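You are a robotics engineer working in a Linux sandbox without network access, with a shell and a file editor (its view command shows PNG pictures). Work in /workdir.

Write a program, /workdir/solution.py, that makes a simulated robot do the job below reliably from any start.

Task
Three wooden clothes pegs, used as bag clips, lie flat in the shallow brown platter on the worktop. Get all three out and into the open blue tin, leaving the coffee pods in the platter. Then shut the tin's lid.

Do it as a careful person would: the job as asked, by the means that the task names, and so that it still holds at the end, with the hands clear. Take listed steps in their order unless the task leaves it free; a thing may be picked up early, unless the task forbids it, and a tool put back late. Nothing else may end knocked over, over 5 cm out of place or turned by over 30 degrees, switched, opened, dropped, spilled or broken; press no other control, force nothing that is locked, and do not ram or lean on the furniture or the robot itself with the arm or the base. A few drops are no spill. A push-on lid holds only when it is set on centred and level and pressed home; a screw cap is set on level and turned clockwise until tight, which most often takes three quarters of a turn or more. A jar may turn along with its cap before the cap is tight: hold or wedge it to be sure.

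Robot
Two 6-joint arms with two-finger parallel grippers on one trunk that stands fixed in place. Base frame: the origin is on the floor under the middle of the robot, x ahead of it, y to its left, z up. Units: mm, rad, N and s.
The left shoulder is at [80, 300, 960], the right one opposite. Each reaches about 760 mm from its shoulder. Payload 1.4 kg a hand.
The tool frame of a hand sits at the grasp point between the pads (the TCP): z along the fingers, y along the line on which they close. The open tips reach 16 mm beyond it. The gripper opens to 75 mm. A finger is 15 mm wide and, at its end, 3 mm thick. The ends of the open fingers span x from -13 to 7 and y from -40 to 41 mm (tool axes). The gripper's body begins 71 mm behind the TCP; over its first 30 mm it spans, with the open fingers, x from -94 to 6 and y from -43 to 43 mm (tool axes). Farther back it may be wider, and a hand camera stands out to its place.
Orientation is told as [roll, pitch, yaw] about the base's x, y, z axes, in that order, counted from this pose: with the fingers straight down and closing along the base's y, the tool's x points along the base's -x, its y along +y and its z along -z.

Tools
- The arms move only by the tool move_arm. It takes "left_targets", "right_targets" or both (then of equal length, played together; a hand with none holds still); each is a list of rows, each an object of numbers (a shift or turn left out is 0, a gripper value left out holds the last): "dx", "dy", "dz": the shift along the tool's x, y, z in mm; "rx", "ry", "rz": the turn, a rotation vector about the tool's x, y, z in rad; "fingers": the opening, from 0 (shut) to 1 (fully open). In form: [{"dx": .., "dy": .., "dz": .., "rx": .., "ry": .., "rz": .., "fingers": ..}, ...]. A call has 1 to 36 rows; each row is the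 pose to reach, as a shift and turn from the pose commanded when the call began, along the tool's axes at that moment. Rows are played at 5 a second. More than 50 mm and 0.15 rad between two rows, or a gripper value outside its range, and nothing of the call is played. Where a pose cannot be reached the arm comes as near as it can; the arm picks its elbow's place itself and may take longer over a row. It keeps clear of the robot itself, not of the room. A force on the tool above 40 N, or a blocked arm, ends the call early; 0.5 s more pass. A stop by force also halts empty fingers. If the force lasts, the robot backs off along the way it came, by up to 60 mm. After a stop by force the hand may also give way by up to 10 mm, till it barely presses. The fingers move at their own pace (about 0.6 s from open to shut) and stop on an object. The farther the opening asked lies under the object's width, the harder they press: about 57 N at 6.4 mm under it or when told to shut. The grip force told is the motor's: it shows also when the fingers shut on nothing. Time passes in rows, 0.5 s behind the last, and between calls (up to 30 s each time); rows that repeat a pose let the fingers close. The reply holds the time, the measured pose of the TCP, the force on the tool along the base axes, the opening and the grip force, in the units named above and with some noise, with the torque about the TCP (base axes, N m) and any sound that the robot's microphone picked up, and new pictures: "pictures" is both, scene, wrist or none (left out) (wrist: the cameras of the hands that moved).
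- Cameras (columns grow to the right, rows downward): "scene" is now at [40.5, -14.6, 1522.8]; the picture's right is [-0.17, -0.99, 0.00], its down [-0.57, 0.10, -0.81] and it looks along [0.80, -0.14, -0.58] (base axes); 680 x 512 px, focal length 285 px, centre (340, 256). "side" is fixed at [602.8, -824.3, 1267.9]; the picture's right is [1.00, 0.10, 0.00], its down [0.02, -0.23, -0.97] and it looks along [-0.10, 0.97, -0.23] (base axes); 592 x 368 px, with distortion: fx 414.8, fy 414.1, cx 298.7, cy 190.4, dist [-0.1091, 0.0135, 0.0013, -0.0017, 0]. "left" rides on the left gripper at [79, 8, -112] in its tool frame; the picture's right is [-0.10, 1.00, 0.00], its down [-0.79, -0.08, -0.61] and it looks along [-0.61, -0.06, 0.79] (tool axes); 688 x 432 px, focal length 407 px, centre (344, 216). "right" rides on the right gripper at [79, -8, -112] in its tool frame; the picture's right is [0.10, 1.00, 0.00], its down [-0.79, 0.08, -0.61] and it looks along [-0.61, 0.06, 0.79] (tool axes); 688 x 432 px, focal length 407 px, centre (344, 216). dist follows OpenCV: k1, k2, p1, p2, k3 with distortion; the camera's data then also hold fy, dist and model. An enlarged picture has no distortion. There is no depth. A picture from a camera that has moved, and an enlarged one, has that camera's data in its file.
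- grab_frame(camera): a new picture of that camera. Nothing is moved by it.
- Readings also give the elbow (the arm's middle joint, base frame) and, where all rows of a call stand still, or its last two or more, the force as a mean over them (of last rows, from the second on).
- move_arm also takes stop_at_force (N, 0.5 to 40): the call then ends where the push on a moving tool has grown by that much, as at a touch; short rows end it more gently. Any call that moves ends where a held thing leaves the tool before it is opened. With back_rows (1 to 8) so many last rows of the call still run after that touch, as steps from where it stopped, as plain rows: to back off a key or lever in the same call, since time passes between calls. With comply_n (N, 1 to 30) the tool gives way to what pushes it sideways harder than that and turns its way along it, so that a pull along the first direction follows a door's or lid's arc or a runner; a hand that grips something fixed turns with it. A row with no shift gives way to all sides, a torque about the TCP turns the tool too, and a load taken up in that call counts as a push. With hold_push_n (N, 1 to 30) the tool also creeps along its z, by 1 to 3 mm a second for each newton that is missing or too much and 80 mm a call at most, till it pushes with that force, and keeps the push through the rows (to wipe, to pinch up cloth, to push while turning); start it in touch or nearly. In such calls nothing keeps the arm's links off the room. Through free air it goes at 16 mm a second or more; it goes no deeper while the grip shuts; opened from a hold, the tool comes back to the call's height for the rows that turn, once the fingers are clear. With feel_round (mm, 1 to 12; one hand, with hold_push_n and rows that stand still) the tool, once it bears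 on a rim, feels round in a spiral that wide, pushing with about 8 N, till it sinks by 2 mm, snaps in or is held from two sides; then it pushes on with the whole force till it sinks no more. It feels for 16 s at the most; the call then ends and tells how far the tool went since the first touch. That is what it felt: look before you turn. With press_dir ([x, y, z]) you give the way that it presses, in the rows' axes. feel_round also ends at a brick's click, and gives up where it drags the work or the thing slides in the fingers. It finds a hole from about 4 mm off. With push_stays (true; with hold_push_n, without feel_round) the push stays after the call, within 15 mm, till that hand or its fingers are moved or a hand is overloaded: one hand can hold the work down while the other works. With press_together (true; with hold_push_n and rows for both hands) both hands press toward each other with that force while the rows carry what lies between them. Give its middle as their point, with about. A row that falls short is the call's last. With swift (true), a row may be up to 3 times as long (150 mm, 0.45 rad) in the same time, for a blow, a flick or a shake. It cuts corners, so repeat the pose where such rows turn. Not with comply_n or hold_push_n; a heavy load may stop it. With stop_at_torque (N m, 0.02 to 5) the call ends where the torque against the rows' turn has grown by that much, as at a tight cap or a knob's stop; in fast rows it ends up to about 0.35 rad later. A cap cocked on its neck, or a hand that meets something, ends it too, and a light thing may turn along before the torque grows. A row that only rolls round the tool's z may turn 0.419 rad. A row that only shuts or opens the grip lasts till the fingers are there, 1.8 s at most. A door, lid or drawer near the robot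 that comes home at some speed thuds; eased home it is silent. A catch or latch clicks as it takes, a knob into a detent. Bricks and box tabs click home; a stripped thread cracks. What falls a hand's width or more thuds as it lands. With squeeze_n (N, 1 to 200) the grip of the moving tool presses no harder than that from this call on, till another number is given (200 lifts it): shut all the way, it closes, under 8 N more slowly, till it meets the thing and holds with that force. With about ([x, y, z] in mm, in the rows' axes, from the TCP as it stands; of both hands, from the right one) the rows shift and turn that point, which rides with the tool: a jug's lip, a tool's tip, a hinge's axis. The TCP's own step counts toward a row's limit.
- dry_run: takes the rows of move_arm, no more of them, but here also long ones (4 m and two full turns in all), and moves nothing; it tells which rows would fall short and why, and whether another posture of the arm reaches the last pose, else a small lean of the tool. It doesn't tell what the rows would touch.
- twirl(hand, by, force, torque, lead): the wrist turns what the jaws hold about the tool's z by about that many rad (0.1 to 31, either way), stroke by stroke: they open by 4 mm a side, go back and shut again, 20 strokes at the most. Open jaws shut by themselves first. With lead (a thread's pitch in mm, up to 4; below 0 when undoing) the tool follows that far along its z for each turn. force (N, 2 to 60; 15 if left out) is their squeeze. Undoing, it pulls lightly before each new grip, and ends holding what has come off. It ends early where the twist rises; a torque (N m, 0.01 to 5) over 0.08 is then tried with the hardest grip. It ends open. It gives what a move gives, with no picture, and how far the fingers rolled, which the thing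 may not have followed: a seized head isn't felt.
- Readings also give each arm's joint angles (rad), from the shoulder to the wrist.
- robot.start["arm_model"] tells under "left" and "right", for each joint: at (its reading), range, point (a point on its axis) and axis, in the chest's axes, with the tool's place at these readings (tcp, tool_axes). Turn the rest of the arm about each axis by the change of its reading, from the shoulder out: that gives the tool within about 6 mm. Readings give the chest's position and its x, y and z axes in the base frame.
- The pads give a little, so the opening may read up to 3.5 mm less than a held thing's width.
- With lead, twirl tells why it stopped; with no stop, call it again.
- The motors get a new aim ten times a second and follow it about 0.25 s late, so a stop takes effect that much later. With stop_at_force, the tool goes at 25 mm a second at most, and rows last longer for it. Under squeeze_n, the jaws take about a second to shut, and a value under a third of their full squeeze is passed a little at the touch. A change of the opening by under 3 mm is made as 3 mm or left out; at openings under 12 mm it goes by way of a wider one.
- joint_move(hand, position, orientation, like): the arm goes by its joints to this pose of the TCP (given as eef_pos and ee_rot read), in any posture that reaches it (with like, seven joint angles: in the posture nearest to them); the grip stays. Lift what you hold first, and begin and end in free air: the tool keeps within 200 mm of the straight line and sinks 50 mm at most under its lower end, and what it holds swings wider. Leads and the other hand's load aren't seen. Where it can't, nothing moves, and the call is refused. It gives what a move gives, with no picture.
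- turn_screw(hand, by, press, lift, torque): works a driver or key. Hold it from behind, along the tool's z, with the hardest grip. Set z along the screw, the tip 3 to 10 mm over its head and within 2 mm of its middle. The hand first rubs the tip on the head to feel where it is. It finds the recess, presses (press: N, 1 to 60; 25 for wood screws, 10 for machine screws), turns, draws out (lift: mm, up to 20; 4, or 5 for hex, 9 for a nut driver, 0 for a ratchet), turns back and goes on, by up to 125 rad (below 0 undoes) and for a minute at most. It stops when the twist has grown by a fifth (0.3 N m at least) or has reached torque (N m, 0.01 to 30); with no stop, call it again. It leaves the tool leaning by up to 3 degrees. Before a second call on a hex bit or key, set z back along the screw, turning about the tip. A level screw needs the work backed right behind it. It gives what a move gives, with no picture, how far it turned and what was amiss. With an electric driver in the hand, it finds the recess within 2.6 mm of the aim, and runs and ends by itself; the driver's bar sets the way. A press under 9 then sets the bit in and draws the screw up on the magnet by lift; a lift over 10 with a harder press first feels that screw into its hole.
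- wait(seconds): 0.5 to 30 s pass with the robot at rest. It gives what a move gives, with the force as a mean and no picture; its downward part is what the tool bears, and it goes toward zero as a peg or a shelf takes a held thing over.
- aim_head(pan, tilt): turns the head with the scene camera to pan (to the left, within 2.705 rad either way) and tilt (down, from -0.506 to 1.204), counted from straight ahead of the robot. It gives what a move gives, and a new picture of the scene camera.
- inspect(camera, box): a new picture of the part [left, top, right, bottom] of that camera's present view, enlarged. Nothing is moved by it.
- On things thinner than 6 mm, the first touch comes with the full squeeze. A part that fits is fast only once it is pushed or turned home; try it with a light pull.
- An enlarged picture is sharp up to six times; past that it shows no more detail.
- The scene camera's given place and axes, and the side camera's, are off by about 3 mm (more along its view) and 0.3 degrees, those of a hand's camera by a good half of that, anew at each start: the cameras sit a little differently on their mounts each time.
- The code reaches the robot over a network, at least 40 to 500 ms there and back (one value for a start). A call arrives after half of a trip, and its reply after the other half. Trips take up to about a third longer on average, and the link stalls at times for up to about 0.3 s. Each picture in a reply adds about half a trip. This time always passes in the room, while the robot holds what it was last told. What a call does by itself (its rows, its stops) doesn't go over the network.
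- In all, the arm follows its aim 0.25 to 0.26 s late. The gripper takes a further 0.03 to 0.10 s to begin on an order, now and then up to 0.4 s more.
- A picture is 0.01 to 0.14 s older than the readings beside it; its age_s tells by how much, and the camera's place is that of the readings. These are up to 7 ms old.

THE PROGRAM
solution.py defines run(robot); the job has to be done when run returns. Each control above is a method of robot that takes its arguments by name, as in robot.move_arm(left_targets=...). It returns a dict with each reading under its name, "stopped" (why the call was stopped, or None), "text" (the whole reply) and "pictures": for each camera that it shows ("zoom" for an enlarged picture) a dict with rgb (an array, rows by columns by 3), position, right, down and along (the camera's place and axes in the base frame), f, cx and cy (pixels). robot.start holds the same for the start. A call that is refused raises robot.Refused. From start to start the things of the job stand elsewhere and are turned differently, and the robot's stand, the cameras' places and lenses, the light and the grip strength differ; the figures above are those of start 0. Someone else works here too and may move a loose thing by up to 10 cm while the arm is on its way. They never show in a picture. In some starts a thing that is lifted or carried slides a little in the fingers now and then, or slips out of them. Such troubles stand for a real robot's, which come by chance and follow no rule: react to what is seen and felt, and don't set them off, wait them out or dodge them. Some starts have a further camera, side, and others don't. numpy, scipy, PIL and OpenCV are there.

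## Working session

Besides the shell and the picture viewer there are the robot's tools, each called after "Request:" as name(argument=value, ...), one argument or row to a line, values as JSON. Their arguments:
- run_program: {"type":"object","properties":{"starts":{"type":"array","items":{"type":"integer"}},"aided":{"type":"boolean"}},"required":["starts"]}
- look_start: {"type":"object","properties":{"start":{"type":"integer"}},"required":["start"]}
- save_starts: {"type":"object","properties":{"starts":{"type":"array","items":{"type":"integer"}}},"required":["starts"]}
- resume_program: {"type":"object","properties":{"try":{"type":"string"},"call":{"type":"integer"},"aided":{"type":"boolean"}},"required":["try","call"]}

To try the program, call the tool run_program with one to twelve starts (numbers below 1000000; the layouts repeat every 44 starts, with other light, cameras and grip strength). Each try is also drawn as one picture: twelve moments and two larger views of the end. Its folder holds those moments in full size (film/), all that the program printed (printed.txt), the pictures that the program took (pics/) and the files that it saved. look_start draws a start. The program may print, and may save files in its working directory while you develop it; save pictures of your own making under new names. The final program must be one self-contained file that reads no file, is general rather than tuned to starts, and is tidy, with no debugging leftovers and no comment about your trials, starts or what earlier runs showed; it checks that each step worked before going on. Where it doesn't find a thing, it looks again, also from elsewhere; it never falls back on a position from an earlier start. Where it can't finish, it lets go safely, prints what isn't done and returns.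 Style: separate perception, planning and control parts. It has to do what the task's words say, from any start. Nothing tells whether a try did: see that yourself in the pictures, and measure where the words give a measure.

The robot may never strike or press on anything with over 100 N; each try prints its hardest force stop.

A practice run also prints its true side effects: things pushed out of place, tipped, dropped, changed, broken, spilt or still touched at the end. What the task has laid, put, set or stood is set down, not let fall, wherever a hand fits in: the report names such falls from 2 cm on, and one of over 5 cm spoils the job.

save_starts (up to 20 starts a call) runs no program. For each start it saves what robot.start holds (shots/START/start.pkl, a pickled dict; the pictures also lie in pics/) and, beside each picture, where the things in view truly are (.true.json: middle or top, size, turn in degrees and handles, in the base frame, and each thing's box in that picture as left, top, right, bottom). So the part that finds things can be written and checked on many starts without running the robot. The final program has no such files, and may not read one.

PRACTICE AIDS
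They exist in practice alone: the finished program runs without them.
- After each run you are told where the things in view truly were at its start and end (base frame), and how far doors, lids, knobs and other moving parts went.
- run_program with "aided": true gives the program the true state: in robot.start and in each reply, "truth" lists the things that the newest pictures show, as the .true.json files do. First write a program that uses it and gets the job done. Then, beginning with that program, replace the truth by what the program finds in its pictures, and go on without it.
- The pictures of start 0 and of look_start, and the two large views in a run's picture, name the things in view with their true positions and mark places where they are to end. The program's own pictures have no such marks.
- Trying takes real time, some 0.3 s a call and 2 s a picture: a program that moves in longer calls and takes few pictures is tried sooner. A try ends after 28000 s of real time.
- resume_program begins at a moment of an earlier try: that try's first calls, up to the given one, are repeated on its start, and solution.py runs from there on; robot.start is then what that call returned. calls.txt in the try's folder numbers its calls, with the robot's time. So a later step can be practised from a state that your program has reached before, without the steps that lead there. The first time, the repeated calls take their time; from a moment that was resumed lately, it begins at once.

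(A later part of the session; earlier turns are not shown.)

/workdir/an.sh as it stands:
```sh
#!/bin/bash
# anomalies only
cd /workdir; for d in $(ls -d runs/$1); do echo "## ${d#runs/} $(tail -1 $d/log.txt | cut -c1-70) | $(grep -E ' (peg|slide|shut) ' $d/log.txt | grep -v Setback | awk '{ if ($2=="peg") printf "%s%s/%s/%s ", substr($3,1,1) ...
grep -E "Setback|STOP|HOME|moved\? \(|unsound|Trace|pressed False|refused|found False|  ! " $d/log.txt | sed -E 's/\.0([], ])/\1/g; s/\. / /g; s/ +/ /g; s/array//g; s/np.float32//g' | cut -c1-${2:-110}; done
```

Request:
run_program(
  starts=[152,153,155,156,157,158,159,160,161,162,163,168],
  aided=false,
)

```text
start 152: the program ran to its end; ended at 413 s after 411 calls; force stops 0; side effects: none; picture: runs/042_start152/film.png
truly, at the start (base frame, mm): clothes peg middle [605.0, -5.0, 891.0], turned 0.0 degrees; soda tin middle [426.0, 102.0, 937.0], turned -151.0 degrees; clothes peg middle [602.0, -45.0, 891.0], turned 0.0 degrees; clothes peg middle [634.0, -98.0, 891.0], turned 8.0 degrees; soda tin lid middle [455.0, 49.0, 1040.0], turned to 105.0 degrees (shut 0.0, open 105.0); baking cupboard door middle [425.0, 312.0, 494.0], turned to 0.0 degrees (shut 0.0, open 105.0); sink left door middle [425.0, -378.0, 494.0], turned to 0.0 degrees (shut 0.0, open 105.0); cutlery drawer middle [600.0, -38.0, 728.0], slid to 0.0 (shut 0.0, open 368.0); coffee jug middle [701.0, 412.0, 1010.0], turned 150.0 degrees; platter middle [660.0, -30.0, 899.0], turned 0.0 degrees
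truly, at the end (base frame, mm): clothes peg middle [442.0, 74.0, 890.0], turned 32.0 degrees; soda tin middle [426.0, 101.0, 937.0], turned -150.0 degrees; clothes peg middle [421.0, 111.0, 890.0], turned 48.0 degrees; clothes peg middle [432.0, 99.0, 890.0], turned 46.0 degrees; soda tin lid middle [425.0, 102.0, 1000.0], turned to -0.0 degrees (shut 0.0, open 105.0); coffee maker switch middle [646.0, 360.0, 898.0], turned to -10.0 degrees (shut -10.0, open 10.0)
truly, parts that move: soda tin lid turns from 0 (shut) to 105 (open) degrees: 105 at the start, -0 to 105 on the way, -0 at the end; baking cupboard door turns from 0 (shut) to 105 (open) degrees: 0 at the start, 0 to 0 on the way, 0 at the end; sink left door turns from 0 (shut) to 105 (open) degrees: 0 at the start, 0 to 0 on the way, 0 at the end; cutlery drawer slides from 0 (shut) to 368 (open) mm: 0 at the start, 0 to 0 on the way, 0 at the end; coffee maker switch turns from -10 (shut) to 10 (open) degrees: -10 at the start, -10 to -10 on the way, -10 at the end; pod machine lid turns from 0 (shut) to 100 (open) degrees: -0 at the start, -0 to -0 on the way, -0 at the end; pod coffee machine cup key slides from 0 (shut) to 3 (open) mm: -0 at the start, -0 to -0 on the way, -0 at the end; kettle lid turns from 0 (shut) to 82 (open) degrees: -0 at the start, -0 to -0 on the way, -0 at the end

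start 153: the program ran to its end; ended at 387 s after 342 calls; force stops 0; side effects: none; picture: runs/042_start153/film.png
truly, at the start (base frame, mm): clothes peg middle [605.0, -55.0, 891.0], turned 0.0 degrees; soda tin middle [429.0, 164.0, 937.0], turned 39.0 degrees; clothes peg middle [602.0, -95.0, 891.0], turned 0.0 degrees; clothes peg middle [634.0, -148.0, 891.0], turned 8.0 degrees; soda tin lid middle [391.0, 211.0, 1040.0], turned to 105.0 degrees (shut 0.0, open 105.0); coffee maker switch middle [646.0, 310.0, 898.0], turned to -10.0 degrees (shut -10.0, open 10.0); cutlery drawer middle [600.0, -88.0, 728.0], slid to 0.0 (shut 0.0, open 368.0); baking cupboard door middle [425.0, 262.0, 494.0], turned to 0.0 degrees (shut 0.0, open 105.0); platter middle [660.0, -80.0, 899.0], turned 0.0 degrees; sink left door middle [425.0, -428.0, 494.0], turned to 0.0 degrees (shut 0.0, open 105.0); coffee jug middle [701.0, 362.0, 1010.0], turned 150.0 degrees; coffee pod middle [700.0, -100.0, 897.0], turned 0.0 degrees; coffee pod middle [671.0, -50.0, 897.0], turned 0.0 degrees; coffee pad middle [700.0, 500.0, 899.0], turned 0.0 degrees
truly, at the end (base frame, mm): clothes peg middle [426.0, 159.0, 889.0], turned 34.0 degrees; soda tin middle [431.0, 165.0, 937.0], turned 39.0 degrees; clothes peg middle [452.0, 149.0, 890.0], turned 40.0 degrees; clothes peg middle [407.0, 181.0, 890.0], turned 46.0 degrees; soda tin lid middle [432.0, 164.0, 1000.0], turned to -0.0 degrees (shut 0.0, open 105.0); coffee maker switch middle [646.0, 310.0, 898.0], turned to -10.0 degrees (shut -10.0, open 10.0)
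truly, parts that move: soda tin lid turns from 0 (shut) to 105 (open) degrees: 105 at the start, -0 to 105 on the way, -0 at the end; coffee maker switch turns from -10 (shut) to 10 (open) degrees: -10 at the start, -10 to -10 on the way, -10 at the end; cutlery drawer slides from 0 (shut) to 368 (open) mm: 0 at the start, 0 to 0 on the way, 0 at the end; baking cupboard door turns from 0 (shut) to 105 (open) degrees: 0 at the start, 0 to 0 on the way, 0 at the end; sink left door turns from 0 (shut) to 105 (open) degrees: 0 at the start, 0 to 0 on the way, 0 at the end; pod machine lid turns from 0 (shut) to 100 (open) degrees: -0 at the start, -0 to -0 on the way, -0 at the end; pod coffee machine cup key slides from 0 (shut) to 3 (open) mm: -0 at the start, -0 to -0 on the way, -0 at the end; kettle lid turns from 0 (shut) to 82 (open) degrees: -0 at the start, -0 to -0 on the way, -0 at the end

start 155: the program ran to its end; ended at 460 s after 339 calls; force stops 0; side effects: none; picture: runs/042_start155/film.png
truly, at the start (base frame, mm): clothes peg middle [605.0, -5.0, 891.0], turned 0.0 degrees; soda tin middle [478.0, 200.0, 937.0], turned 124.0 degrees; clothes peg middle [602.0, -45.0, 891.0], turned 0.0 degrees; clothes peg middle [634.0, -98.0, 891.0], turned 8.0 degrees; soda tin lid middle [428.0, 166.0, 1040.0], turned to 105.0 degrees (shut 0.0, open 105.0); coffee maker switch middle [646.0, 360.0, 898.0], turned to -10.0 degrees (shut -10.0, open 10.0); baking cupboard door middle [425.0, 312.0, 494.0], turned to 0.0 degrees (shut 0.0, open 105.0); sink left door middle [425.0, -378.0, 494.0], turned to 0.0 degrees (shut 0.0, open 105.0); cutlery drawer middle [600.0, -38.0, 728.0], slid to 0.0 (shut 0.0, open 368.0);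 coffee jug middle [701.0, 412.0, 1010.0], turned 150.0 degrees; platter middle [660.0, -30.0, 899.0], turned 0.0 degrees
truly, at the end (base frame, mm): clothes peg middle [493.0, 208.0, 889.0], turned -63.0 degrees; soda tin middle [479.0, 201.0, 937.0], turned 125.0 degrees; clothes peg middle [474.0, 203.0, 890.0], turned -59.0 degrees; clothes peg middle [477.0, 191.0, 901.0], turned -61.0 degrees; soda tin lid middle [480.0, 202.0, 1000.0], turned to -0.0 degrees (shut 0.0, open 105.0); coffee maker switch middle [646.0, 360.0, 898.0], turned to -10.0 degrees (shut -10.0, open 10.0)
truly, parts that move: soda tin lid turns from 0 (shut) to 105 (open) degrees: 105 at the start, -0 to 105 on the way, -0 at the end; coffee maker switch turns from -10 (shut) to 10 (open) degrees: -10 at the start, -10 to -10 on the way, -10 at the end; baking cupboard door turns from 0 (shut) to 105 (open) degrees: 0 at the start, 0 to 0 on the way, 0 at the end; sink left door turns from 0 (shut) to 105 (open) degrees: 0 at the start, 0 to 0 on the way, 0 at the end; cutlery drawer slides from 0 (shut) to 368 (open) mm: 0 at the start, 0 to 0 on the way, 0 at the end; pod machine lid turns from 0 (shut) to 100 (open) degrees: -0 at the start, -0 to -0 on the way, -0 at the end; pod coffee machine cup key slides from 0 (shut) to 3 (open) mm: -0 at the start, -0 to -0 on the way, -0 at the end; kettle lid turns from 0 (shut) to 82 (open) degrees: -0 at the start, -0 to -0 on the way, -0 at the end

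start 156: the program ran to its end; ended at 435 s after 373 calls; force stops 0; side effects: none; picture: runs/042_start156/film.png
truly, at the start (base frame, mm): clothes peg middle [605.0, 95.0, 891.0], turned 0.0 degrees; soda tin middle [422.0, 72.0, 937.0], turned 17.0 degrees; clothes peg middle [602.0, 55.0, 891.0], turned 0.0 degrees; clothes peg middle [634.0, 2.0, 891.0], turned 8.0 degrees; soda tin lid middle [404.0, 130.0, 1040.0], turned to 105.0 degrees (shut 0.0, open 105.0); coffee maker switch middle [646.0, 460.0, 898.0], turned to -10.0 degrees (shut -10.0, open 10.0); sink left door middle [425.0, -278.0, 494.0], turned to 0.0 degrees (shut 0.0, open 105.0); cutlery drawer middle [600.0, 62.0, 728.0], slid to 0.0 (shut 0.0, open 368.0); coffee pod middle [671.0, 100.0, 897.0], turned 0.0 degrees; baking cupboard door middle [425.0, 412.0, 494.0], turned to 0.0 degrees (shut 0.0, open 105.0); platter middle [660.0, 70.0, 899.0], turned 0.0 degrees
truly, at the end (base frame, mm): clothes peg middle [421.0, 86.0, 889.0], turned 26.0 degrees; soda tin middle [422.0, 71.0, 937.0], turned 17.0 degrees; clothes peg middle [406.0, 98.0, 889.0], turned 23.0 degrees; clothes peg middle [420.0, 59.0, 889.0], turned 20.0 degrees; soda tin lid middle [423.0, 70.0, 1000.0], turned to -0.0 degrees (shut 0.0, open 105.0); coffee maker switch middle [646.0, 460.0, 898.0], turned to -10.0 degrees (shut -10.0, open 10.0)
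truly, parts that move: soda tin lid turns from 0 (shut) to 105 (open) degrees: 105 at the start, -0 to 105 on the way, -0 at the end; coffee maker switch turns from -10 (shut) to 10 (open) degrees: -10 at the start, -10 to -10 on the way, -10 at the end; sink left door turns from 0 (shut) to 105 (open) degrees: 0 at the start, 0 to 0 on the way, 0 at the end; cutlery drawer slides from 0 (shut) to 368 (open) mm: 0 at the start, 0 to 0 on the way, 0 at the end; baking cupboard door turns from 0 (shut) to 105 (open) degrees: 0 at the start, 0 to 0 on the way, 0 at the end; pod machine lid turns from 0 (shut) to 100 (open) degrees: -0 at the start, -0 to -0 on the way, -0 at the end; kettle lid turns from 0 (shut) to 82 (open) degrees: -0 at the start, -0 to -0 on the way, -0 at the end; pod coffee machine cup key slides from 0 (shut) to 3 (open) mm: -0 at the start, -0 to -0 on the way, -0 at the end

start 157: the program ran to its end; ended at 494 s after 331 calls; force stops 0; side effects: none; picture: runs/042_start157/film.png
truly, at the start (base frame, mm): clothes peg middle [605.0, -5.0, 891.0], turned 0.0 degrees; soda tin middle [451.0, 208.0, 937.0], turned -97.0 degrees; clothes peg middle [602.0, -45.0, 891.0], turned 0.0 degrees; clothes peg middle [634.0, -98.0, 891.0], turned 8.0 degrees; soda tin lid middle [511.0, 201.0, 1040.0], turned to 105.0 degrees (shut 0.0, open 105.0); coffee maker switch middle [646.0, 360.0, 898.0], turned to -10.0 degrees (shut -10.0, open 10.0); baking cupboard door middle [425.0, 312.0, 494.0], turned to 0.0 degrees (shut 0.0, open 105.0); sink left door middle [425.0, -378.0, 494.0], turned to 0.0 degrees (shut 0.0, open 105.0); cutlery drawer middle [600.0, -38.0, 728.0], slid to 0.0 (shut 0.0, open 368.0);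 coffee jug middle [701.0, 412.0, 1010.0], turned 150.0 degrees; platter middle [660.0, -30.0, 899.0], turned 0.0 degrees
truly, at the end (base frame, mm): clothes peg middle [472.0, 211.0, 889.0], turned -74.0 degrees; soda tin middle [451.0, 208.0, 937.0], turned -97.0 degrees; clothes peg middle [453.0, 202.0, 889.0], turned -87.0 degrees; clothes peg middle [422.0, 211.0, 890.0], turned 93.0 degrees; soda tin lid middle [449.0, 208.0, 1000.0], turned to -0.0 degrees (shut 0.0, open 105.0); coffee maker switch middle [646.0, 360.0, 898.0], turned to -10.0 degrees (shut -10.0, open 10.0)
truly, parts that move: soda tin lid turns from 0 (shut) to 105 (open) degrees: 105 at the start, -0 to 105 on the way, -0 at the end; coffee maker switch turns from -10 (shut) to 10 (open) degrees: -10 at the start, -10 to -10 on the way, -10 at the end; baking cupboard door turns from 0 (shut) to 105 (open) degrees: 0 at the start, 0 to 0 on the way, 0 at the end; sink left door turns from 0 (shut) to 105 (open) degrees: 0 at the start, 0 to 0 on the way, 0 at the end; cutlery drawer slides from 0 (shut) to 368 (open) mm: 0 at the start, 0 to 0 on the way, 0 at the end; pod machine lid turns from 0 (shut) to 100 (open) degrees: -0 at the start, -0 to -0 on the way, -0 at the end; pod coffee machine cup key slides from 0 (shut) to 3 (open) mm: -0 at the start, -0 to -0 on the way, -0 at the end; kettle lid turns from 0 (shut) to 82 (open) degrees: -0 at the start, -0 to -0 on the way, -0 at the end

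start 158: the program ran to its end; ended at 524 s after 366 calls; force stops 0; side effects: none; picture: runs/042_start158/film.png
truly, at the start (base frame, mm): clothes peg middle [605.0, -5.0, 891.0], turned 0.0 degrees; soda tin middle [439.0, 173.0, 937.0], turned 60.0 degrees; clothes peg middle [602.0, -45.0, 891.0], turned 0.0 degrees; clothes peg middle [634.0, -98.0, 891.0], turned 8.0 degrees; soda tin lid middle [386.0, 203.0, 1040.0], turned to 105.0 degrees (shut 0.0, open 105.0); coffee maker switch middle [646.0, 360.0, 898.0], turned to -10.0 degrees (shut -10.0, open 10.0); baking cupboard door middle [425.0, 312.0, 494.0], turned to 0.0 degrees (shut 0.0, open 105.0); sink left door middle [425.0, -378.0, 494.0], turned to 0.0 degrees (shut 0.0, open 105.0); cutlery drawer middle [600.0, -38.0, 728.0], slid to 0.0 (shut 0.0, open 368.0); coffee jug middle [701.0, 412.0, 1010.0], turned 150.0 degrees; platter middle [660.0, -30.0, 899.0], turned 0.0 degrees
truly, at the end (base frame, mm): clothes peg middle [445.0, 183.0, 899.0], turned 70.0 degrees; soda tin middle [446.0, 184.0, 937.0], turned 61.0 degrees; clothes peg middle [442.0, 177.0, 889.0], turned 64.0 degrees; clothes peg middle [472.0, 170.0, 890.0], turned 60.0 degrees; soda tin lid middle [447.0, 183.0, 1000.0], turned to -0.0 degrees (shut 0.0, open 105.0); coffee maker switch middle [646.0, 360.0, 898.0], turned to -10.0 degrees (shut -10.0, open 10.0)
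truly, parts that move: soda tin lid turns from 0 (shut) to 105 (open) degrees: 105 at the start, -0 to 105 on the way, -0 at the end; coffee maker switch turns from -10 (shut) to 10 (open) degrees: -10 at the start, -10 to -10 on the way, -10 at the end; baking cupboard door turns from 0 (shut) to 105 (open) degrees: 0 at the start, 0 to 0 on the way, 0 at the end; sink left door turns from 0 (shut) to 105 (open) degrees: 0 at the start, 0 to 0 on the way, 0 at the end; cutlery drawer slides from 0 (shut) to 368 (open) mm: 0 at the start, 0 to 0 on the way, 0 at the end; pod machine lid turns from 0 (shut) to 100 (open) degrees: -0 at the start, -0 to -0 on the way, -0 at the end; pod coffee machine cup key slides from 0 (shut) to 3 (open) mm: -0 at the start, -0 to -0 on the way, -0 at the end; kettle lid turns from 0 (shut) to 82 (open) degrees: -0 at the start, -0 to -0 on the way, -0 at the end

start 159: the program ran to its end; ended at 376 s after 392 calls; force stops 1, the hardest at 40 N; side effects: none; picture: runs/042_start159/film.png
truly, at the start (base frame, mm): clothes peg middle [707.0, -290.0, 891.0], turned -45.0 degrees; soda tin middle [587.0, -156.0, 937.0], turned -126.0 degrees; clothes peg middle [677.0, -316.0, 891.0], turned -45.0 degrees; clothes peg middle [662.0, -376.0, 891.0], turned -37.0 degrees; soda tin lid middle [636.0, -191.0, 1040.0], turned to 105.0 degrees (shut 0.0, open 105.0); cutlery drawer middle [681.0, -310.0, 728.0], slid to 0.0 (shut 0.0, open 368.0); sink left door middle [316.0, -426.0, 494.0], turned to 0.0 degrees (shut 0.0, open 105.0); platter middle [728.0, -346.0, 899.0], turned -45.0 degrees; wooden board middle [633.0, -583.0, 887.0], turned -48.0 degrees; coffee pod middle [742.0, -389.0,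 897.0], turned -45.0 degrees
truly, at the end (base frame, mm): clothes peg middle [589.0, -159.0, 899.0], turned 35.0 degrees; soda tin middle [586.0, -155.0, 937.0], turned -126.0 degrees; clothes peg middle [571.0, -149.0, 890.0], turned 48.0 degrees; clothes peg middle [590.0, -165.0, 889.0], turned 50.0 degrees; soda tin lid middle [585.0, -154.0, 1000.0], turned to -0.0 degrees (shut 0.0, open 105.0); wooden board middle [633.0, -583.0, 887.0], turned -48.0 degrees
truly, parts that move: soda tin lid turns from 0 (shut) to 105 (open) degrees: 105 at the start, -0 to 105 on the way, -0 at the end; cutlery drawer slides from 0 (shut) to 368 (open) mm: 0 at the start, 0 to 0 on the way, 0 at the end; sink left door turns from 0 (shut) to 105 (open) degrees: 0 at the start, 0 to 0 on the way, 0 at the end; pod machine lid turns from 0 (shut) to 100 (open) degrees: -0 at the start, -0 to -0 on the way, -0 at the end; kettle lid turns from 0 (shut) to 82 (open) degrees: -0 at the start, -0 to -0 on the way, -0 at the end; coffee maker switch turns from -10 (shut) to 10 (open) degrees: -10 at the start, -10 to -10 on the way, -10 at the end

start 160: the program ran to its end; ended at 366 s after 362 calls; force stops 0; side effects: none; picture: runs/042_start160/film.png
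truly, at the start (base frame, mm): clothes peg middle [605.0, -205.0, 891.0], turned 0.0 degrees; soda tin middle [458.0, -10.0, 937.0], turned 145.0 degrees; clothes peg middle [602.0, -245.0, 891.0], turned 0.0 degrees; clothes peg middle [634.0, -298.0, 891.0], turned 8.0 degrees; soda tin lid middle [423.0, -60.0, 1040.0], turned to 105.0 degrees (shut 0.0, open 105.0); cutlery drawer middle [600.0, -238.0, 728.0], slid to 0.0 (shut 0.0, open 368.0); platter middle [660.0, -230.0, 899.0], turned 0.0 degrees; coffee maker switch middle [646.0, 160.0, 898.0], turned to -10.0 degrees (shut -10.0, open 10.0); coffee pod middle [671.0, -200.0, 897.0], turned 0.0 degrees; coffee pod middle [700.0, -250.0, 897.0], turned 0.0 degrees; coffee pad middle [700.0, 350.0, 899.0], turned 0.0 degrees; lemon middle [670.0, 490.0, 913.0], turned 80.0 degrees; coffee pod middle [717.0, -200.0, 897.0], turned 0.0 degrees; coffee jug middle [701.0, 212.0, 1010.0], turned 150.0 degrees; pan cupboard door middle [425.0, 457.0, 494.0], turned to 0.0 degrees (shut 0.0, open 105.0); round tray middle [730.0, 435.0, 892.0], turned 0.0 degrees
truly, at the end (base frame, mm): clothes peg middle [459.0, -13.0, 895.0], turned -34.0 degrees; soda tin middle [459.0, -9.0, 937.0], turned 144.0 degrees; clothes peg middle [447.0, -24.0, 889.0], turned -22.0 degrees; clothes peg middle [472.0, 1.0, 889.0], turned 133.0 degrees; soda tin lid middle [460.0, -8.0, 1000.0], turned to -0.0 degrees (shut 0.0, open 105.0); lemon middle [670.0, 490.0, 913.0], turned 80.0 degrees
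truly, parts that move: soda tin lid turns from 0 (shut) to 105 (open) degrees: 105 at the start, -0 to 105 on the way, -0 at the end; cutlery drawer slides from 0 (shut) to 368 (open) mm: 0 at the start, 0 to 0 on the way, 0 at the end; coffee maker switch turns from -10 (shut) to 10 (open) degrees: -10 at the start, -10 to -10 on the way, -10 at the end; pan cupboard door turns from 0 (shut) to 105 (open) degrees: 0 at the start, 0 to 0 on the way, 0 at the end; pod machine lid turns from 0 (shut) to 100 (open) degrees: -0 at the start, -0 to -0 on the way, -0 at the end; pod coffee machine cup key slides from 0 (shut) to 3 (open) mm: -0 at the start, -0 to -0 on the way, -0 at the end; kettle lid turns from 0 (shut) to 82 (open) degrees: -0 at the start, -0 to -0 on the way, -0 at the end

start 161: the program ran to its end; ended at 380 s after 340 calls; force stops 0; side effects: none; picture: runs/042_start161/film.png
truly, at the start (base frame, mm): clothes peg middle [605.0, -5.0, 891.0], turned 0.0 degrees; soda tin middle [447.0, 230.0, 937.0], turned 14.0 degrees; clothes peg middle [602.0, -45.0, 891.0], turned 0.0 degrees; clothes peg middle [634.0, -98.0, 891.0], turned 8.0 degrees; soda tin lid middle [432.0, 289.0, 1040.0], turned to 105.0 degrees (shut 0.0, open 105.0); sink left door middle [425.0, -378.0, 494.0], turned to 0.0 degrees (shut 0.0, open 105.0); baking cupboard door middle [425.0, 312.0, 494.0], turned to 0.0 degrees (shut 0.0, open 105.0); cutlery drawer middle [600.0, -38.0, 728.0], slid to 0.0 (shut 0.0, open 368.0); coffee jug middle [701.0, 412.0, 1010.0], turned 150.0 degrees; coffee pad middle [700.0, 550.0, 899.0], turned 0.0 degrees; platter middle [660.0, -30.0, 899.0], turned 0.0 degrees
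truly, at the end (base frame, mm): clothes peg middle [457.0, 211.0, 889.0], turned 4.0 degrees; soda tin middle [455.0, 233.0, 937.0], turned 12.0 degrees; clothes peg middle [448.0, 243.0, 889.0], turned 16.0 degrees; clothes peg middle [460.0, 244.0, 899.0], turned 21.0 degrees; soda tin lid middle [455.0, 232.0, 1000.0], turned to -0.0 degrees (shut 0.0, open 105.0); coffee maker switch middle [646.0, 360.0, 898.0], turned to -10.0 degrees (shut -10.0, open 10.0)
truly, parts that move: soda tin lid turns from 0 (shut) to 105 (open) degrees: 105 at the start, -0 to 105 on the way, -0 at the end; sink left door turns from 0 (shut) to 105 (open) degrees: 0 at the start, 0 to 0 on the way, 0 at the end; baking cupboard door turns from 0 (shut) to 105 (open) degrees: 0 at the start, 0 to 0 on the way, 0 at the end; cutlery drawer slides from 0 (shut) to 368 (open) mm: 0 at the start, 0 to 0 on the way, 0 at the end; coffee maker switch turns from -10 (shut) to 10 (open) degrees: -10 at the start, -10 to -10 on the way, -10 at the end; pod machine lid turns from 0 (shut) to 100 (open) degrees: -0 at the start, -0 to -0 on the way, -0 at the end

start 162: the program ran to its end; ended at 360 s after 346 calls; force stops 0; side effects: none; picture: runs/042_start162/film.png
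truly, at the start (base frame, mm): clothes peg middle [605.0, -5.0, 891.0], turned 0.0 degrees; soda tin middle [424.0, 36.0, 937.0], turned -1.0 degrees; clothes peg middle [602.0, -45.0, 891.0], turned 0.0 degrees; clothes peg middle [634.0, -98.0, 891.0], turned 8.0 degrees; soda tin lid middle [425.0, 97.0, 1040.0], turned to 105.0 degrees (shut 0.0, open 105.0); coffee maker switch middle [646.0, 360.0, 898.0], turned to -10.0 degrees (shut -10.0, open 10.0); baking cupboard door middle [425.0, 312.0, 494.0], turned to 0.0 degrees (shut 0.0, open 105.0); sink left door middle [425.0, -378.0, 494.0], turned to 0.0 degrees (shut 0.0, open 105.0); cutlery drawer middle [600.0, -38.0, 728.0], slid to 0.0 (shut 0.0, open 368.0); coffee jug middle [701.0, 412.0, 1010.0], turned 150.0 degrees; platter middle [660.0, -30.0, 899.0], turned 0.0 degrees
truly, at the end (base frame, mm): clothes peg middle [417.0, 58.0, 889.0], turned -7.0 degrees; soda tin middle [424.0, 36.0, 937.0], turned -1.0 degrees; clothes peg middle [425.0, 41.0, 889.0], turned 1.0 degrees; clothes peg middle [429.0, 20.0, 890.0], turned 18.0 degrees; soda tin lid middle [424.0, 34.0, 1000.0], turned to -0.0 degrees (shut 0.0, open 105.0); coffee maker switch middle [646.0, 360.0, 898.0], turned to -10.0 degrees (shut -10.0, open 10.0)
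truly, parts that move: soda tin lid turns from 0 (shut) to 105 (open) degrees: 105 at the start, -0 to 105 on the way, -0 at the end; coffee maker switch turns from -10 (shut) to 10 (open) degrees: -10 at the start, -10 to -10 on the way, -10 at the end; baking cupboard door turns from 0 (shut) to 105 (open) degrees: 0 at the start, 0 to 0 on the way, 0 at the end; sink left door turns from 0 (shut) to 105 (open) degrees: 0 at the start, 0 to 0 on the way, 0 at the end; cutlery drawer slides from 0 (shut) to 368 (open) mm: 0 at the start, 0 to 0 on the way, 0 at the end; pod machine lid turns from 0 (shut) to 100 (open) degrees: -0 at the start, -0 to -0 on the way, -0 at the end; kettle lid turns from 0 (shut) to 82 (open) degrees: -0 at the start, -0 to -0 on the way, -0 at the end; pod coffee machine cup key slides from 0 (shut) to 3 (open) mm: -0 at the start, -0 to -0 on the way, -0 at the end

start 163: the program ran to its end; ended at 461 s after 380 calls; force stops 0; side effects: none; picture: runs/042_start163/film.png
truly, at the start (base frame, mm): clothes peg middle [605.0, 95.0, 891.0], turned 0.0 degrees; soda tin middle [416.0, 133.0, 937.0], turned -93.0 degrees; clothes peg middle [602.0, 55.0, 891.0], turned 0.0 degrees; clothes peg middle [634.0, 2.0, 891.0], turned 8.0 degrees; soda tin lid middle [477.0, 129.0, 1040.0], turned to 105.0 degrees (shut 0.0, open 105.0); coffee maker switch middle [646.0, 460.0, 898.0], turned to -10.0 degrees (shut -10.0, open 10.0); cutlery drawer middle [600.0, 62.0, 728.0], slid to 0.0 (shut 0.0, open 368.0); sink left door middle [425.0, -278.0, 494.0], turned to 0.0 degrees (shut 0.0, open 105.0); coffee pod middle [671.0, 100.0, 897.0], turned 0.0 degrees; platter middle [660.0, 70.0, 899.0], turned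 0.0 degrees; baking cupboard door middle [425.0, 412.0, 494.0], turned to 0.0 degrees (shut 0.0, open 105.0)
truly, at the end (base frame, mm): clothes peg middle [393.0, 130.0, 890.0], turned 72.0 degrees; soda tin middle [415.0, 132.0, 937.0], turned -95.0 degrees; clothes peg middle [434.0, 132.0, 899.0], turned 95.0 degrees; clothes peg middle [426.0, 126.0, 889.0], turned 64.0 degrees; soda tin lid middle [413.0, 132.0, 1000.0], turned to -0.0 degrees (shut 0.0, open 105.0); coffee maker switch middle [646.0, 460.0, 898.0], turned to -10.0 degrees (shut -10.0, open 10.0)
truly, parts that move: soda tin lid turns from 0 (shut) to 105 (open) degrees: 105 at the start, -0 to 105 on the way, -0 at the end; coffee maker switch turns from -10 (shut) to 10 (open) degrees: -10 at the start, -10 to -10 on the way, -10 at the end; cutlery drawer slides from 0 (shut) to 368 (open) mm: 0 at the start, 0 to 0 on the way, 0 at the end; sink left door turns from 0 (shut) to 105 (open) degrees: 0 at the start, 0 to 0 on the way, 0 at the end; baking cupboard door turns from 0 (shut) to 105 (open) degrees: 0 at the start, 0 to 0 on the way, 0 at the end; pod machine lid turns from 0 (shut) to 100 (open) degrees: -0 at the start, -0 to -0 on the way, -0 at the end; pod coffee machine cup key slides from 0 (shut) to 3 (open) mm: -0 at the start, -0 to -0 on the way, -0 at the end; kettle lid turns from 0 (shut) to 82 (open) degrees: -0 at the start, -0 to -0 on the way, -0 at the end

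start 168: the program ran to its end; ended at 389 s after 337 calls; force stops 0; side effects: none; picture: runs/042_start168/film.png
truly, at the start (base frame, mm): clothes peg middle [707.0, -290.0, 891.0], turned -45.0 degrees; soda tin middle [598.0, -141.0, 937.0], turned 34.0 degrees; clothes peg middle [677.0, -316.0, 891.0], turned -45.0 degrees; clothes peg middle [662.0, -376.0, 891.0], turned -37.0 degrees; soda tin lid middle [565.0, -91.0, 1040.0], turned to 105.0 degrees (shut 0.0, open 105.0); cutlery drawer middle [681.0, -310.0, 728.0], slid to 0.0 (shut 0.0, open 368.0); sink left door middle [316.0, -426.0, 494.0], turned to 0.0 degrees (shut 0.0, open 105.0); platter middle [728.0, -346.0, 899.0], turned -45.0 degrees; wooden board middle [633.0, -583.0, 887.0], turned -48.0 degrees; coffee pod middle [742.0, -389.0, 897.0], turned -45.0 degrees
truly, at the end (base frame, mm): clothes peg middle [590.0, -140.0, 889.0], turned 37.0 degrees; soda tin middle [598.0, -142.0, 937.0], turned 33.0 degrees; clothes peg middle [607.0, -165.0, 889.0], turned 40.0 degrees; clothes peg middle [607.0, -147.0, 889.0], turned 36.0 degrees; soda tin lid middle [599.0, -143.0, 1000.0], turned to -0.0 degrees (shut 0.0, open 105.0)
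truly, parts that move: soda tin lid turns from 0 (shut) to 105 (open) degrees: 105 at the start, -0 to 105 on the way, -0 at the end; cutlery drawer slides from 0 (shut) to 368 (open) mm: 0 at the start, 0 to 0 on the way, 0 at the end; sink left door turns from 0 (shut) to 105 (open) degrees: 0 at the start, 0 to 0 on the way, 0 at the end; pod machine lid turns from 0 (shut) to 100 (open) degrees: -0 at the start, -0 to -0 on the way, -0 at the end; coffee maker switch turns from -10 (shut) to 10 (open) degrees: -10 at the start, -10 to -10 on the way, -10 at the end; kettle lid turns from 0 (shut) to 82 (open) degrees: -0 at the start, -0 to -0 on the way, -0 at the end
```

```bash
cd /workdir && ls && ls runs | tail -20 && cat final.py && cat lint.py && cat build.sh && wc -l dev/*.py
```

```text
__pycache__
an.sh
build.sh
data
dev
dev_bak1
dev_bak2
dev_v039
e1.py
e2.py
e3.py
e4.py
ed.py
f.sh
final.py
lg.sh
lint.py
mk_probe.py
mont.py
ov.py
pics
pv.py
runs
shots
solution.py
start0
summ.py
t1.py
t10.py
t11.py
t12.py
t13.py
t14.py
t15.py
t16.py
t17.py
t18.py
t19.py
t2.py
t20.py
t21.py
t22.py
t23.py
t24.py
t25.py
t26.py
t27.py
t3.py
t4.py
t5.py
t6.py
t7.py
t8.py
t9.py
t_lid.py
t_peg.py
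t_plan.py
t_rim.py
t_room.py
t_sight.py
t_sim.py
t_st.py
t_startpos.py
t_tin.py
t_wood.py
040_start151
040_start154
041_start888
041_start893
041_start902
041_start919
041_start932
041_start946
042_start152
042_start153
042_start155
042_start156
042_start157
042_start158
042_start159
042_start160
042_start161
042_start162
042_start163
042_start168
import re
parts=[open(f'dev/{p}.py').read().strip('\n') for p in ('a_model','b_see','c_plan','d_hand','e_job')]
text='\n\n\n'.join(parts)+'\n\n\ndef run(robot):\n    Job(robot).run()\n'
text=''.join(l for l in text.splitlines(True) if not re.match(r'\s*((if .*: )?log\(|DBG)',l))
assert 'DBG' not in text and not re.search(r'(?<![.\w])log\(',text)
open('solution.py','w').write(text); compile(text,'solution.py','exec')
import ast,re,collections
src=open('solution.py').read(); T=ast.parse(src)
uses=collections.Counter(n.id for n in ast.walk(T) if isinstance(n,ast.Name) and isinstance(n.ctx,ast.Load))+collections.Counter(n.attr for n in ast.walk(T) if isinstance(n,ast.Attribute) and isinstance(n.ctx,ast.Load))
defs=[]
for n in ast.walk(T):
    if isinstance(n,(ast.FunctionDef,ast.ClassDef)): defs.append(n.name)
    if isinstance(n,(ast.Import,ast.ImportFrom)): defs+=[a.asname or a.name for a in n.names]
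    if isinstance(n,ast.Attribute) and isinstance(n.ctx,ast.Store): defs.append(n.attr)
    if isinstance(n,(ast.Module,ast.ClassDef)):
        for s in n.body:
            if isinstance(s,ast.Assign): defs+=[t.id for t in s.targets if isinstance(t,ast.Name)]
            if isinstance(s,ast.AnnAssign): defs.append(s.target.id)
print('unused',sorted({d for d in defs if not uses[d]}))
for f in ast.walk(T):
    if isinstance(f,ast.FunctionDef):
        L={n.id for n in ast.walk(f) if isinstance(n,ast.Name) and isinstance(n.ctx,ast.Load)}
        S={n.id for n in ast.walk(f) if isinstance(n,ast.Name) and isinstance(n.ctx,ast.Store)}|{a.arg for a in f.args.args}
        u=S-L-{'_','self'}
        if u: print(f.name,u)
import builtins
known=set(defs)|set(dir(builtins))|{n.id for n in ast.walk(T) if isinstance(n,ast.Name) and isinstance(n.ctx,ast.Store)}|{n.arg for n in ast.walk(T) if isinstance(n,ast.arg)}|{n.name for n in ast.walk(T) if isinstance(n,ast.ExceptHandler)}
print('undefined',{n.id for n in ast.walk(T) if isinstance(n,ast.Name)}-known)
print([ (i+1,len(l)) for i,l in enumerate(src.splitlines()) if len(l)>125])
#!/bin/bash
cd /workdir; (cat dev/a_model.py; echo; echo; cat dev/b_see.py; echo; echo; cat dev/c_plan.py; echo; echo; cat dev/d_hand.py dev/e_job.py dev/x_log.py) > solution.py; python3 -m py_compile solution.py
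   434 dev/a_model.py
   447 dev/b_see.py
   485 dev/c_plan.py
    31 dev/common.py
   186 dev/d_hand.py
   415 dev/e_job.py
    79 dev/kin.py
    10 dev/x_lid.py
    38 dev/x_log.py
    41 dev/x_main.py
    29 dev/x_truth.py
    17 dev/x_turn.py
  2212 total
```

```bash
cd /workdir && ./an.sh '042*' | head -150; grep -h " worktop " runs/042*/log.txt | head -60
```

```text
## 042_start152 410 The pegs are in the tin and its lid is shut. | r2/231/39 r4/237/39 r2/239/39 Ll22 
## 042_start153 384 The pegs are in the tin and its lid is shut. | l2/60/31 l11/61/31 r1/260/71 Ll5 
## 042_start155 456 The pegs are in the tin and its lid is shut. | l1/61/29 l0/73/33 l113/58/30 Ll6 
## 042_start156 432 The pegs are in the tin and its lid is shut. | r10/134/37 r4/113/36 l165/129/40 Ll6 
## 042_start157 490 The pegs are in the tin and its lid is shut. | l3/162/42 l38/65/31 l0/176/49 r0/388/102 Ll48 
168 Setback: the peg is not where it was
## 042_start158 520 The pegs are in the tin and its lid is shut. | l5/88/32 l1/102/33 l171/75/33 Ll5 
508 ! 355 left hand out of reach, approached as far as the arm can: row 1 (row 1: joint 4 at its end (1 is at 
510 ! 356 left hand out of reach, approached as far as the arm can: row 1 (row 1: joint 4 at its end (1 is at 
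## 042_start159 373 The pegs are in the tin and its lid is shut. | r2/226/40 r47/234/40 r291/233/39 Lr73 
364 STOP 381 stopped in row 3 (right hand): the force on the tool passed its limit at 40 N (the readings are f
## 042_start160 364 The pegs are in the tin and its lid is shut. | r4/115/37 r1/147/38 r0/126/39 Lr6 
## 042_start161 376 The pegs are in the tin and its lid is shut. | l1/60/29 l0/71/33 l87/56/30 Ll5 
## 042_start162 357 The pegs are in the tin and its lid is shut. | l3/65/30 r4/116/37 r1/170/39 Ll6 
348 ! 335 left hand out of reach, approached as far as the arm can: row 1 (row 1: joint 4 at its end (1 is at 
349 ! 336 left hand out of reach, approached as far as the arm can: row 1 (row 1: joint 4 at its end (1 is at 
## 042_start163 458 The pegs are in the tin and its lid is shut. | l6/82/32 l20/105/37 r169/203/39 Ll26 
## 042_start168 387 The pegs are in the tin and its lid is shut. | r23/233/40 r5/260/42 r1/256/39 r59/280/41 Lr68 
244 Setback: the fingers did not get the peg
377 ! 326 right hand out of reach, approached as far as the arm can: row 2 (row 2: the arm can't take that pos
378 ! 327 right hand out of reach, approached as far as the arm can: row 1 (row 1: the arm can't take that pos
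355    worktop 0.19 [-10.5 160.5]
410    worktop 0.19 [-10.5 159. ]
324    worktop 0.17 [-76.5 136.5]
384    worktop 0.16 [-76.5 136.5]
390    worktop 0.16 [-51. 153.]
456    worktop 0.18 [-60. 150.]
369    worktop 0.16 [ -13.5 -283.5]
432    worktop 0.16 [ -13.5 -283.5]
420    worktop 0.25 [-64.5 139.5]
490    worktop 0.16 [-13.5 165. ]
442    worktop 0.22 [-34.5 159. ]
520    worktop 0.22 [-85.5 130.5]
312    worktop 0.27 [106.5 346.5]
373    worktop 0.28 [106.5 346.5]
304    worktop 0.21 [ -13.5 -177. ]
364    worktop 0.21 [ -13.5 -177. ]
320    worktop 0.17 [-28.5 159. ]
376    worktop 0.16 [ -9.  160.5]
301    worktop 0.24 [ -28.5 -289.5]
357    worktop 0.22 [ -28.5 -289.5]
26    worktop 0.19 [ -25.5 -288. ]
37    worktop 0.14 [ -76.5 -145.5]
398    worktop 0.19 [ -24.  -292.5]
458    worktop 0.21 [-55.5 148.5]
328    worktop 0.18 [ 97.5 348. ]
387    worktop 0.2 [ 97.5 349.5]
```

```bash
cd /workdir && tail -60 runs/042_start159/log.txt | cut -c1-220; ls runs/042_start159 runs/042_start159/*/ | head -60
```

```text
39    tracked 7 [3 1 4] [1 1 2] [ 2. -3. -5.]
44   touch True [-0.5 -0.8 -0. ]
47   grip 11.2
52    tracked 6 [6 2 9] [1 0 6] [-1.  2.  9.]
52   viewpoint True 4 [-41.8  12.2 -70.7   0.    0.    0. ]
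60   sight tin [-5. -2. -7.] [ 3.5  3.4 -2.1] 0.94 [44511, 44499, 44508]
60   release True 222 drop 39
93    tracked 35 [1 2 8] [1 1 3] [-0. -1. -6.]
93   deep [-0.9 -1.2 -0.7] 11.2
95   opened 19.2
111    tracked 19 [1 2 9] [1 1 4] [ 0. -2.  7.]
119    tracked 9 [1 1 7] [1 1 6] [ 1. -1.  4.]
126    found True [0.71, 0.68]
126 scene [ 584.1 -154.3] -36 105 [ 719.5 -342. ] [[698.0, -285.0], [668.0, -311.0]] 3 stowed 1
126 peg right [ 668. -311.  891.] 21 47 234 40
136   sight platter [ -0.  -0. -11.] [ 4.1  1.3 -2.6] 0.62 [3979, 3963, 3969]
136   confirm 0.55 [0. 0. 0.] 0.62
136   refit [0. 0. 0.] 0 True 46 [21.1 -0.5  0.7  0.1 62.   0.8]
149    tracked 6 [2 3 3] [1 1 1] [ 2. -2. -2.]
156   touch True [ 2.  -1.2 -1.2]
158   grip 11.2
163    tracked 6 [ 3  4 12] [1 1 3] [-2.  1.  6.]
163   viewpoint True 2 [-47.  -14.3 -37.5  -0.   -0.   -0. ]
169   sight tin [-7. -3. -7.] [ 3.8  3.6 -1.7] 0.95 [41913, 41912, 41911]
169   release True 232 drop 40
195    tracked 26 [2 2 9] [2 1 9] [ 2. -1. -3.]
195   deep [ 0.4 -0.3  2.8] 11.2
196   opened 19.2
209    tracked 15 [ 1  2 11] [ 1  1 11] [-1.  1.  9.]
215    tracked 7 [1 1 1] [1 1 1] [-1.  2.  9.]
222    found True [0.71]
222 scene [ 584.1 -154.3] -36 105 [ 713.3 -339.8] [[691.0, -284.0]] 3 stowed 2
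222 peg right [ 690.8 -284.1  891. ] 21 291 233 39
231   sight platter [ -4.  -0. -10.] [ 4.1  2.2 -2.2] 0.45 [3419, 3421, 3424]
231   confirm 0.52 [0. 0. 0.] 0.63
231   refit [0. 0. 0.] 0 True 302 [21.2 -0.3  0.7  0.2 25.9  0.7]
240    tracked 5 [2 2 7] [2 2 5] [ 2. -2. -5.]
245   touch True [ 1.3 -0.2 -1.1]
247   grip 11.2
252    tracked 5 [ 3  2 16] [1 2 8] [-0.  1. 11.]
252   viewpoint True 3 [-55.4 -22.2 -40.5  -0.    0.   -0. ]
258   sight tin [-6. -2. -8.] [ 3.9  3.4 -1.7] 0.95 [37639, 37641, 37626]
258   release True 224 drop 39
284    tracked 26 [2 2 5] [2 1 5] [-1. -2. -7.]
284   deep [-1.8  0.3  1.4] 11.2
286   opened 19.2
299    tracked 14 [1 2 7] [1 1 7] [-2.  1.  2.]
304    tracked 7 [1 1 7] [1 1 2] [-2.  0. 10.]
312    worktop 0.27 [106.5 346.5]
312 scene [ 584.1 -154.3] -36 105 [ 713.6 -340. ] [] 3 stowed 3
312 shut right True 73
322   viewpoint True 1 [-23.7 -31.2  28.1   0.   -0.   -0. ]
327   sight tin [-7. -5. -3.] [ 3.5  3.8 -1.4] 0.94 [44957, 44965, 44962]
349   touch True [2.8 0.7 2.8]
364    STOP 381 stopped in row 3 (right hand): the force on the tool passed its limit at 40 N (the readings are from after the stop); the commanded pose is now the measured one
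364   pressed True [9.2 5.8 2. ] wrist [0.68, 0.52, -0.0] [87. 86. 17.] 12 [[84. -4.  0. 11.  5.  1. -7. 17.  2.]]
367    tracked 3 [3 1 1] [1 1 1] [2. 1. 0.]
373    worktop 0.28 [106.5 346.5]
373 scene [ 584.4 -155. ] -35 1 [ 713.4 -340.1] [] 3 stowed 3
373 The pegs are in the tin and its lid is shut.
runs/042_start159:
calls.txt
film
film.png
log.txt
pics
pics.pkl
printed.txt
solution.py

runs/042_start159/film/:
00_0s.png
01_22s.png
02_47s.png
03_70s.png
04_92s.png
05_115s.png
06_145s.png
07_182s.png
08_222s.png
09_278s.png
10_330s.png
11_376s.png

runs/042_start159/pics/:
000_left.json
000_left.png
000_right.json
000_right.png
000_scene.json
000_scene.png
000_side.json
000_side.png
004_scene.json
004_scene.png
005_zoom.json
005_zoom.png
006_zoom.json
006_zoom.png
007_left.json
007_left.png
008_right.json
008_right.png
011_zoom.json
011_zoom.png
013_zoom.json
013_zoom.png
015_zoom.json
015_zoom.png
016_right.json
016_right.png
019_zoom.json
019_zoom.png
021_zoom.json
021_zoom.png
023_zoom.json
023_zoom.png
025_zoom.json
025_zoom.png
027_zoom.json
```

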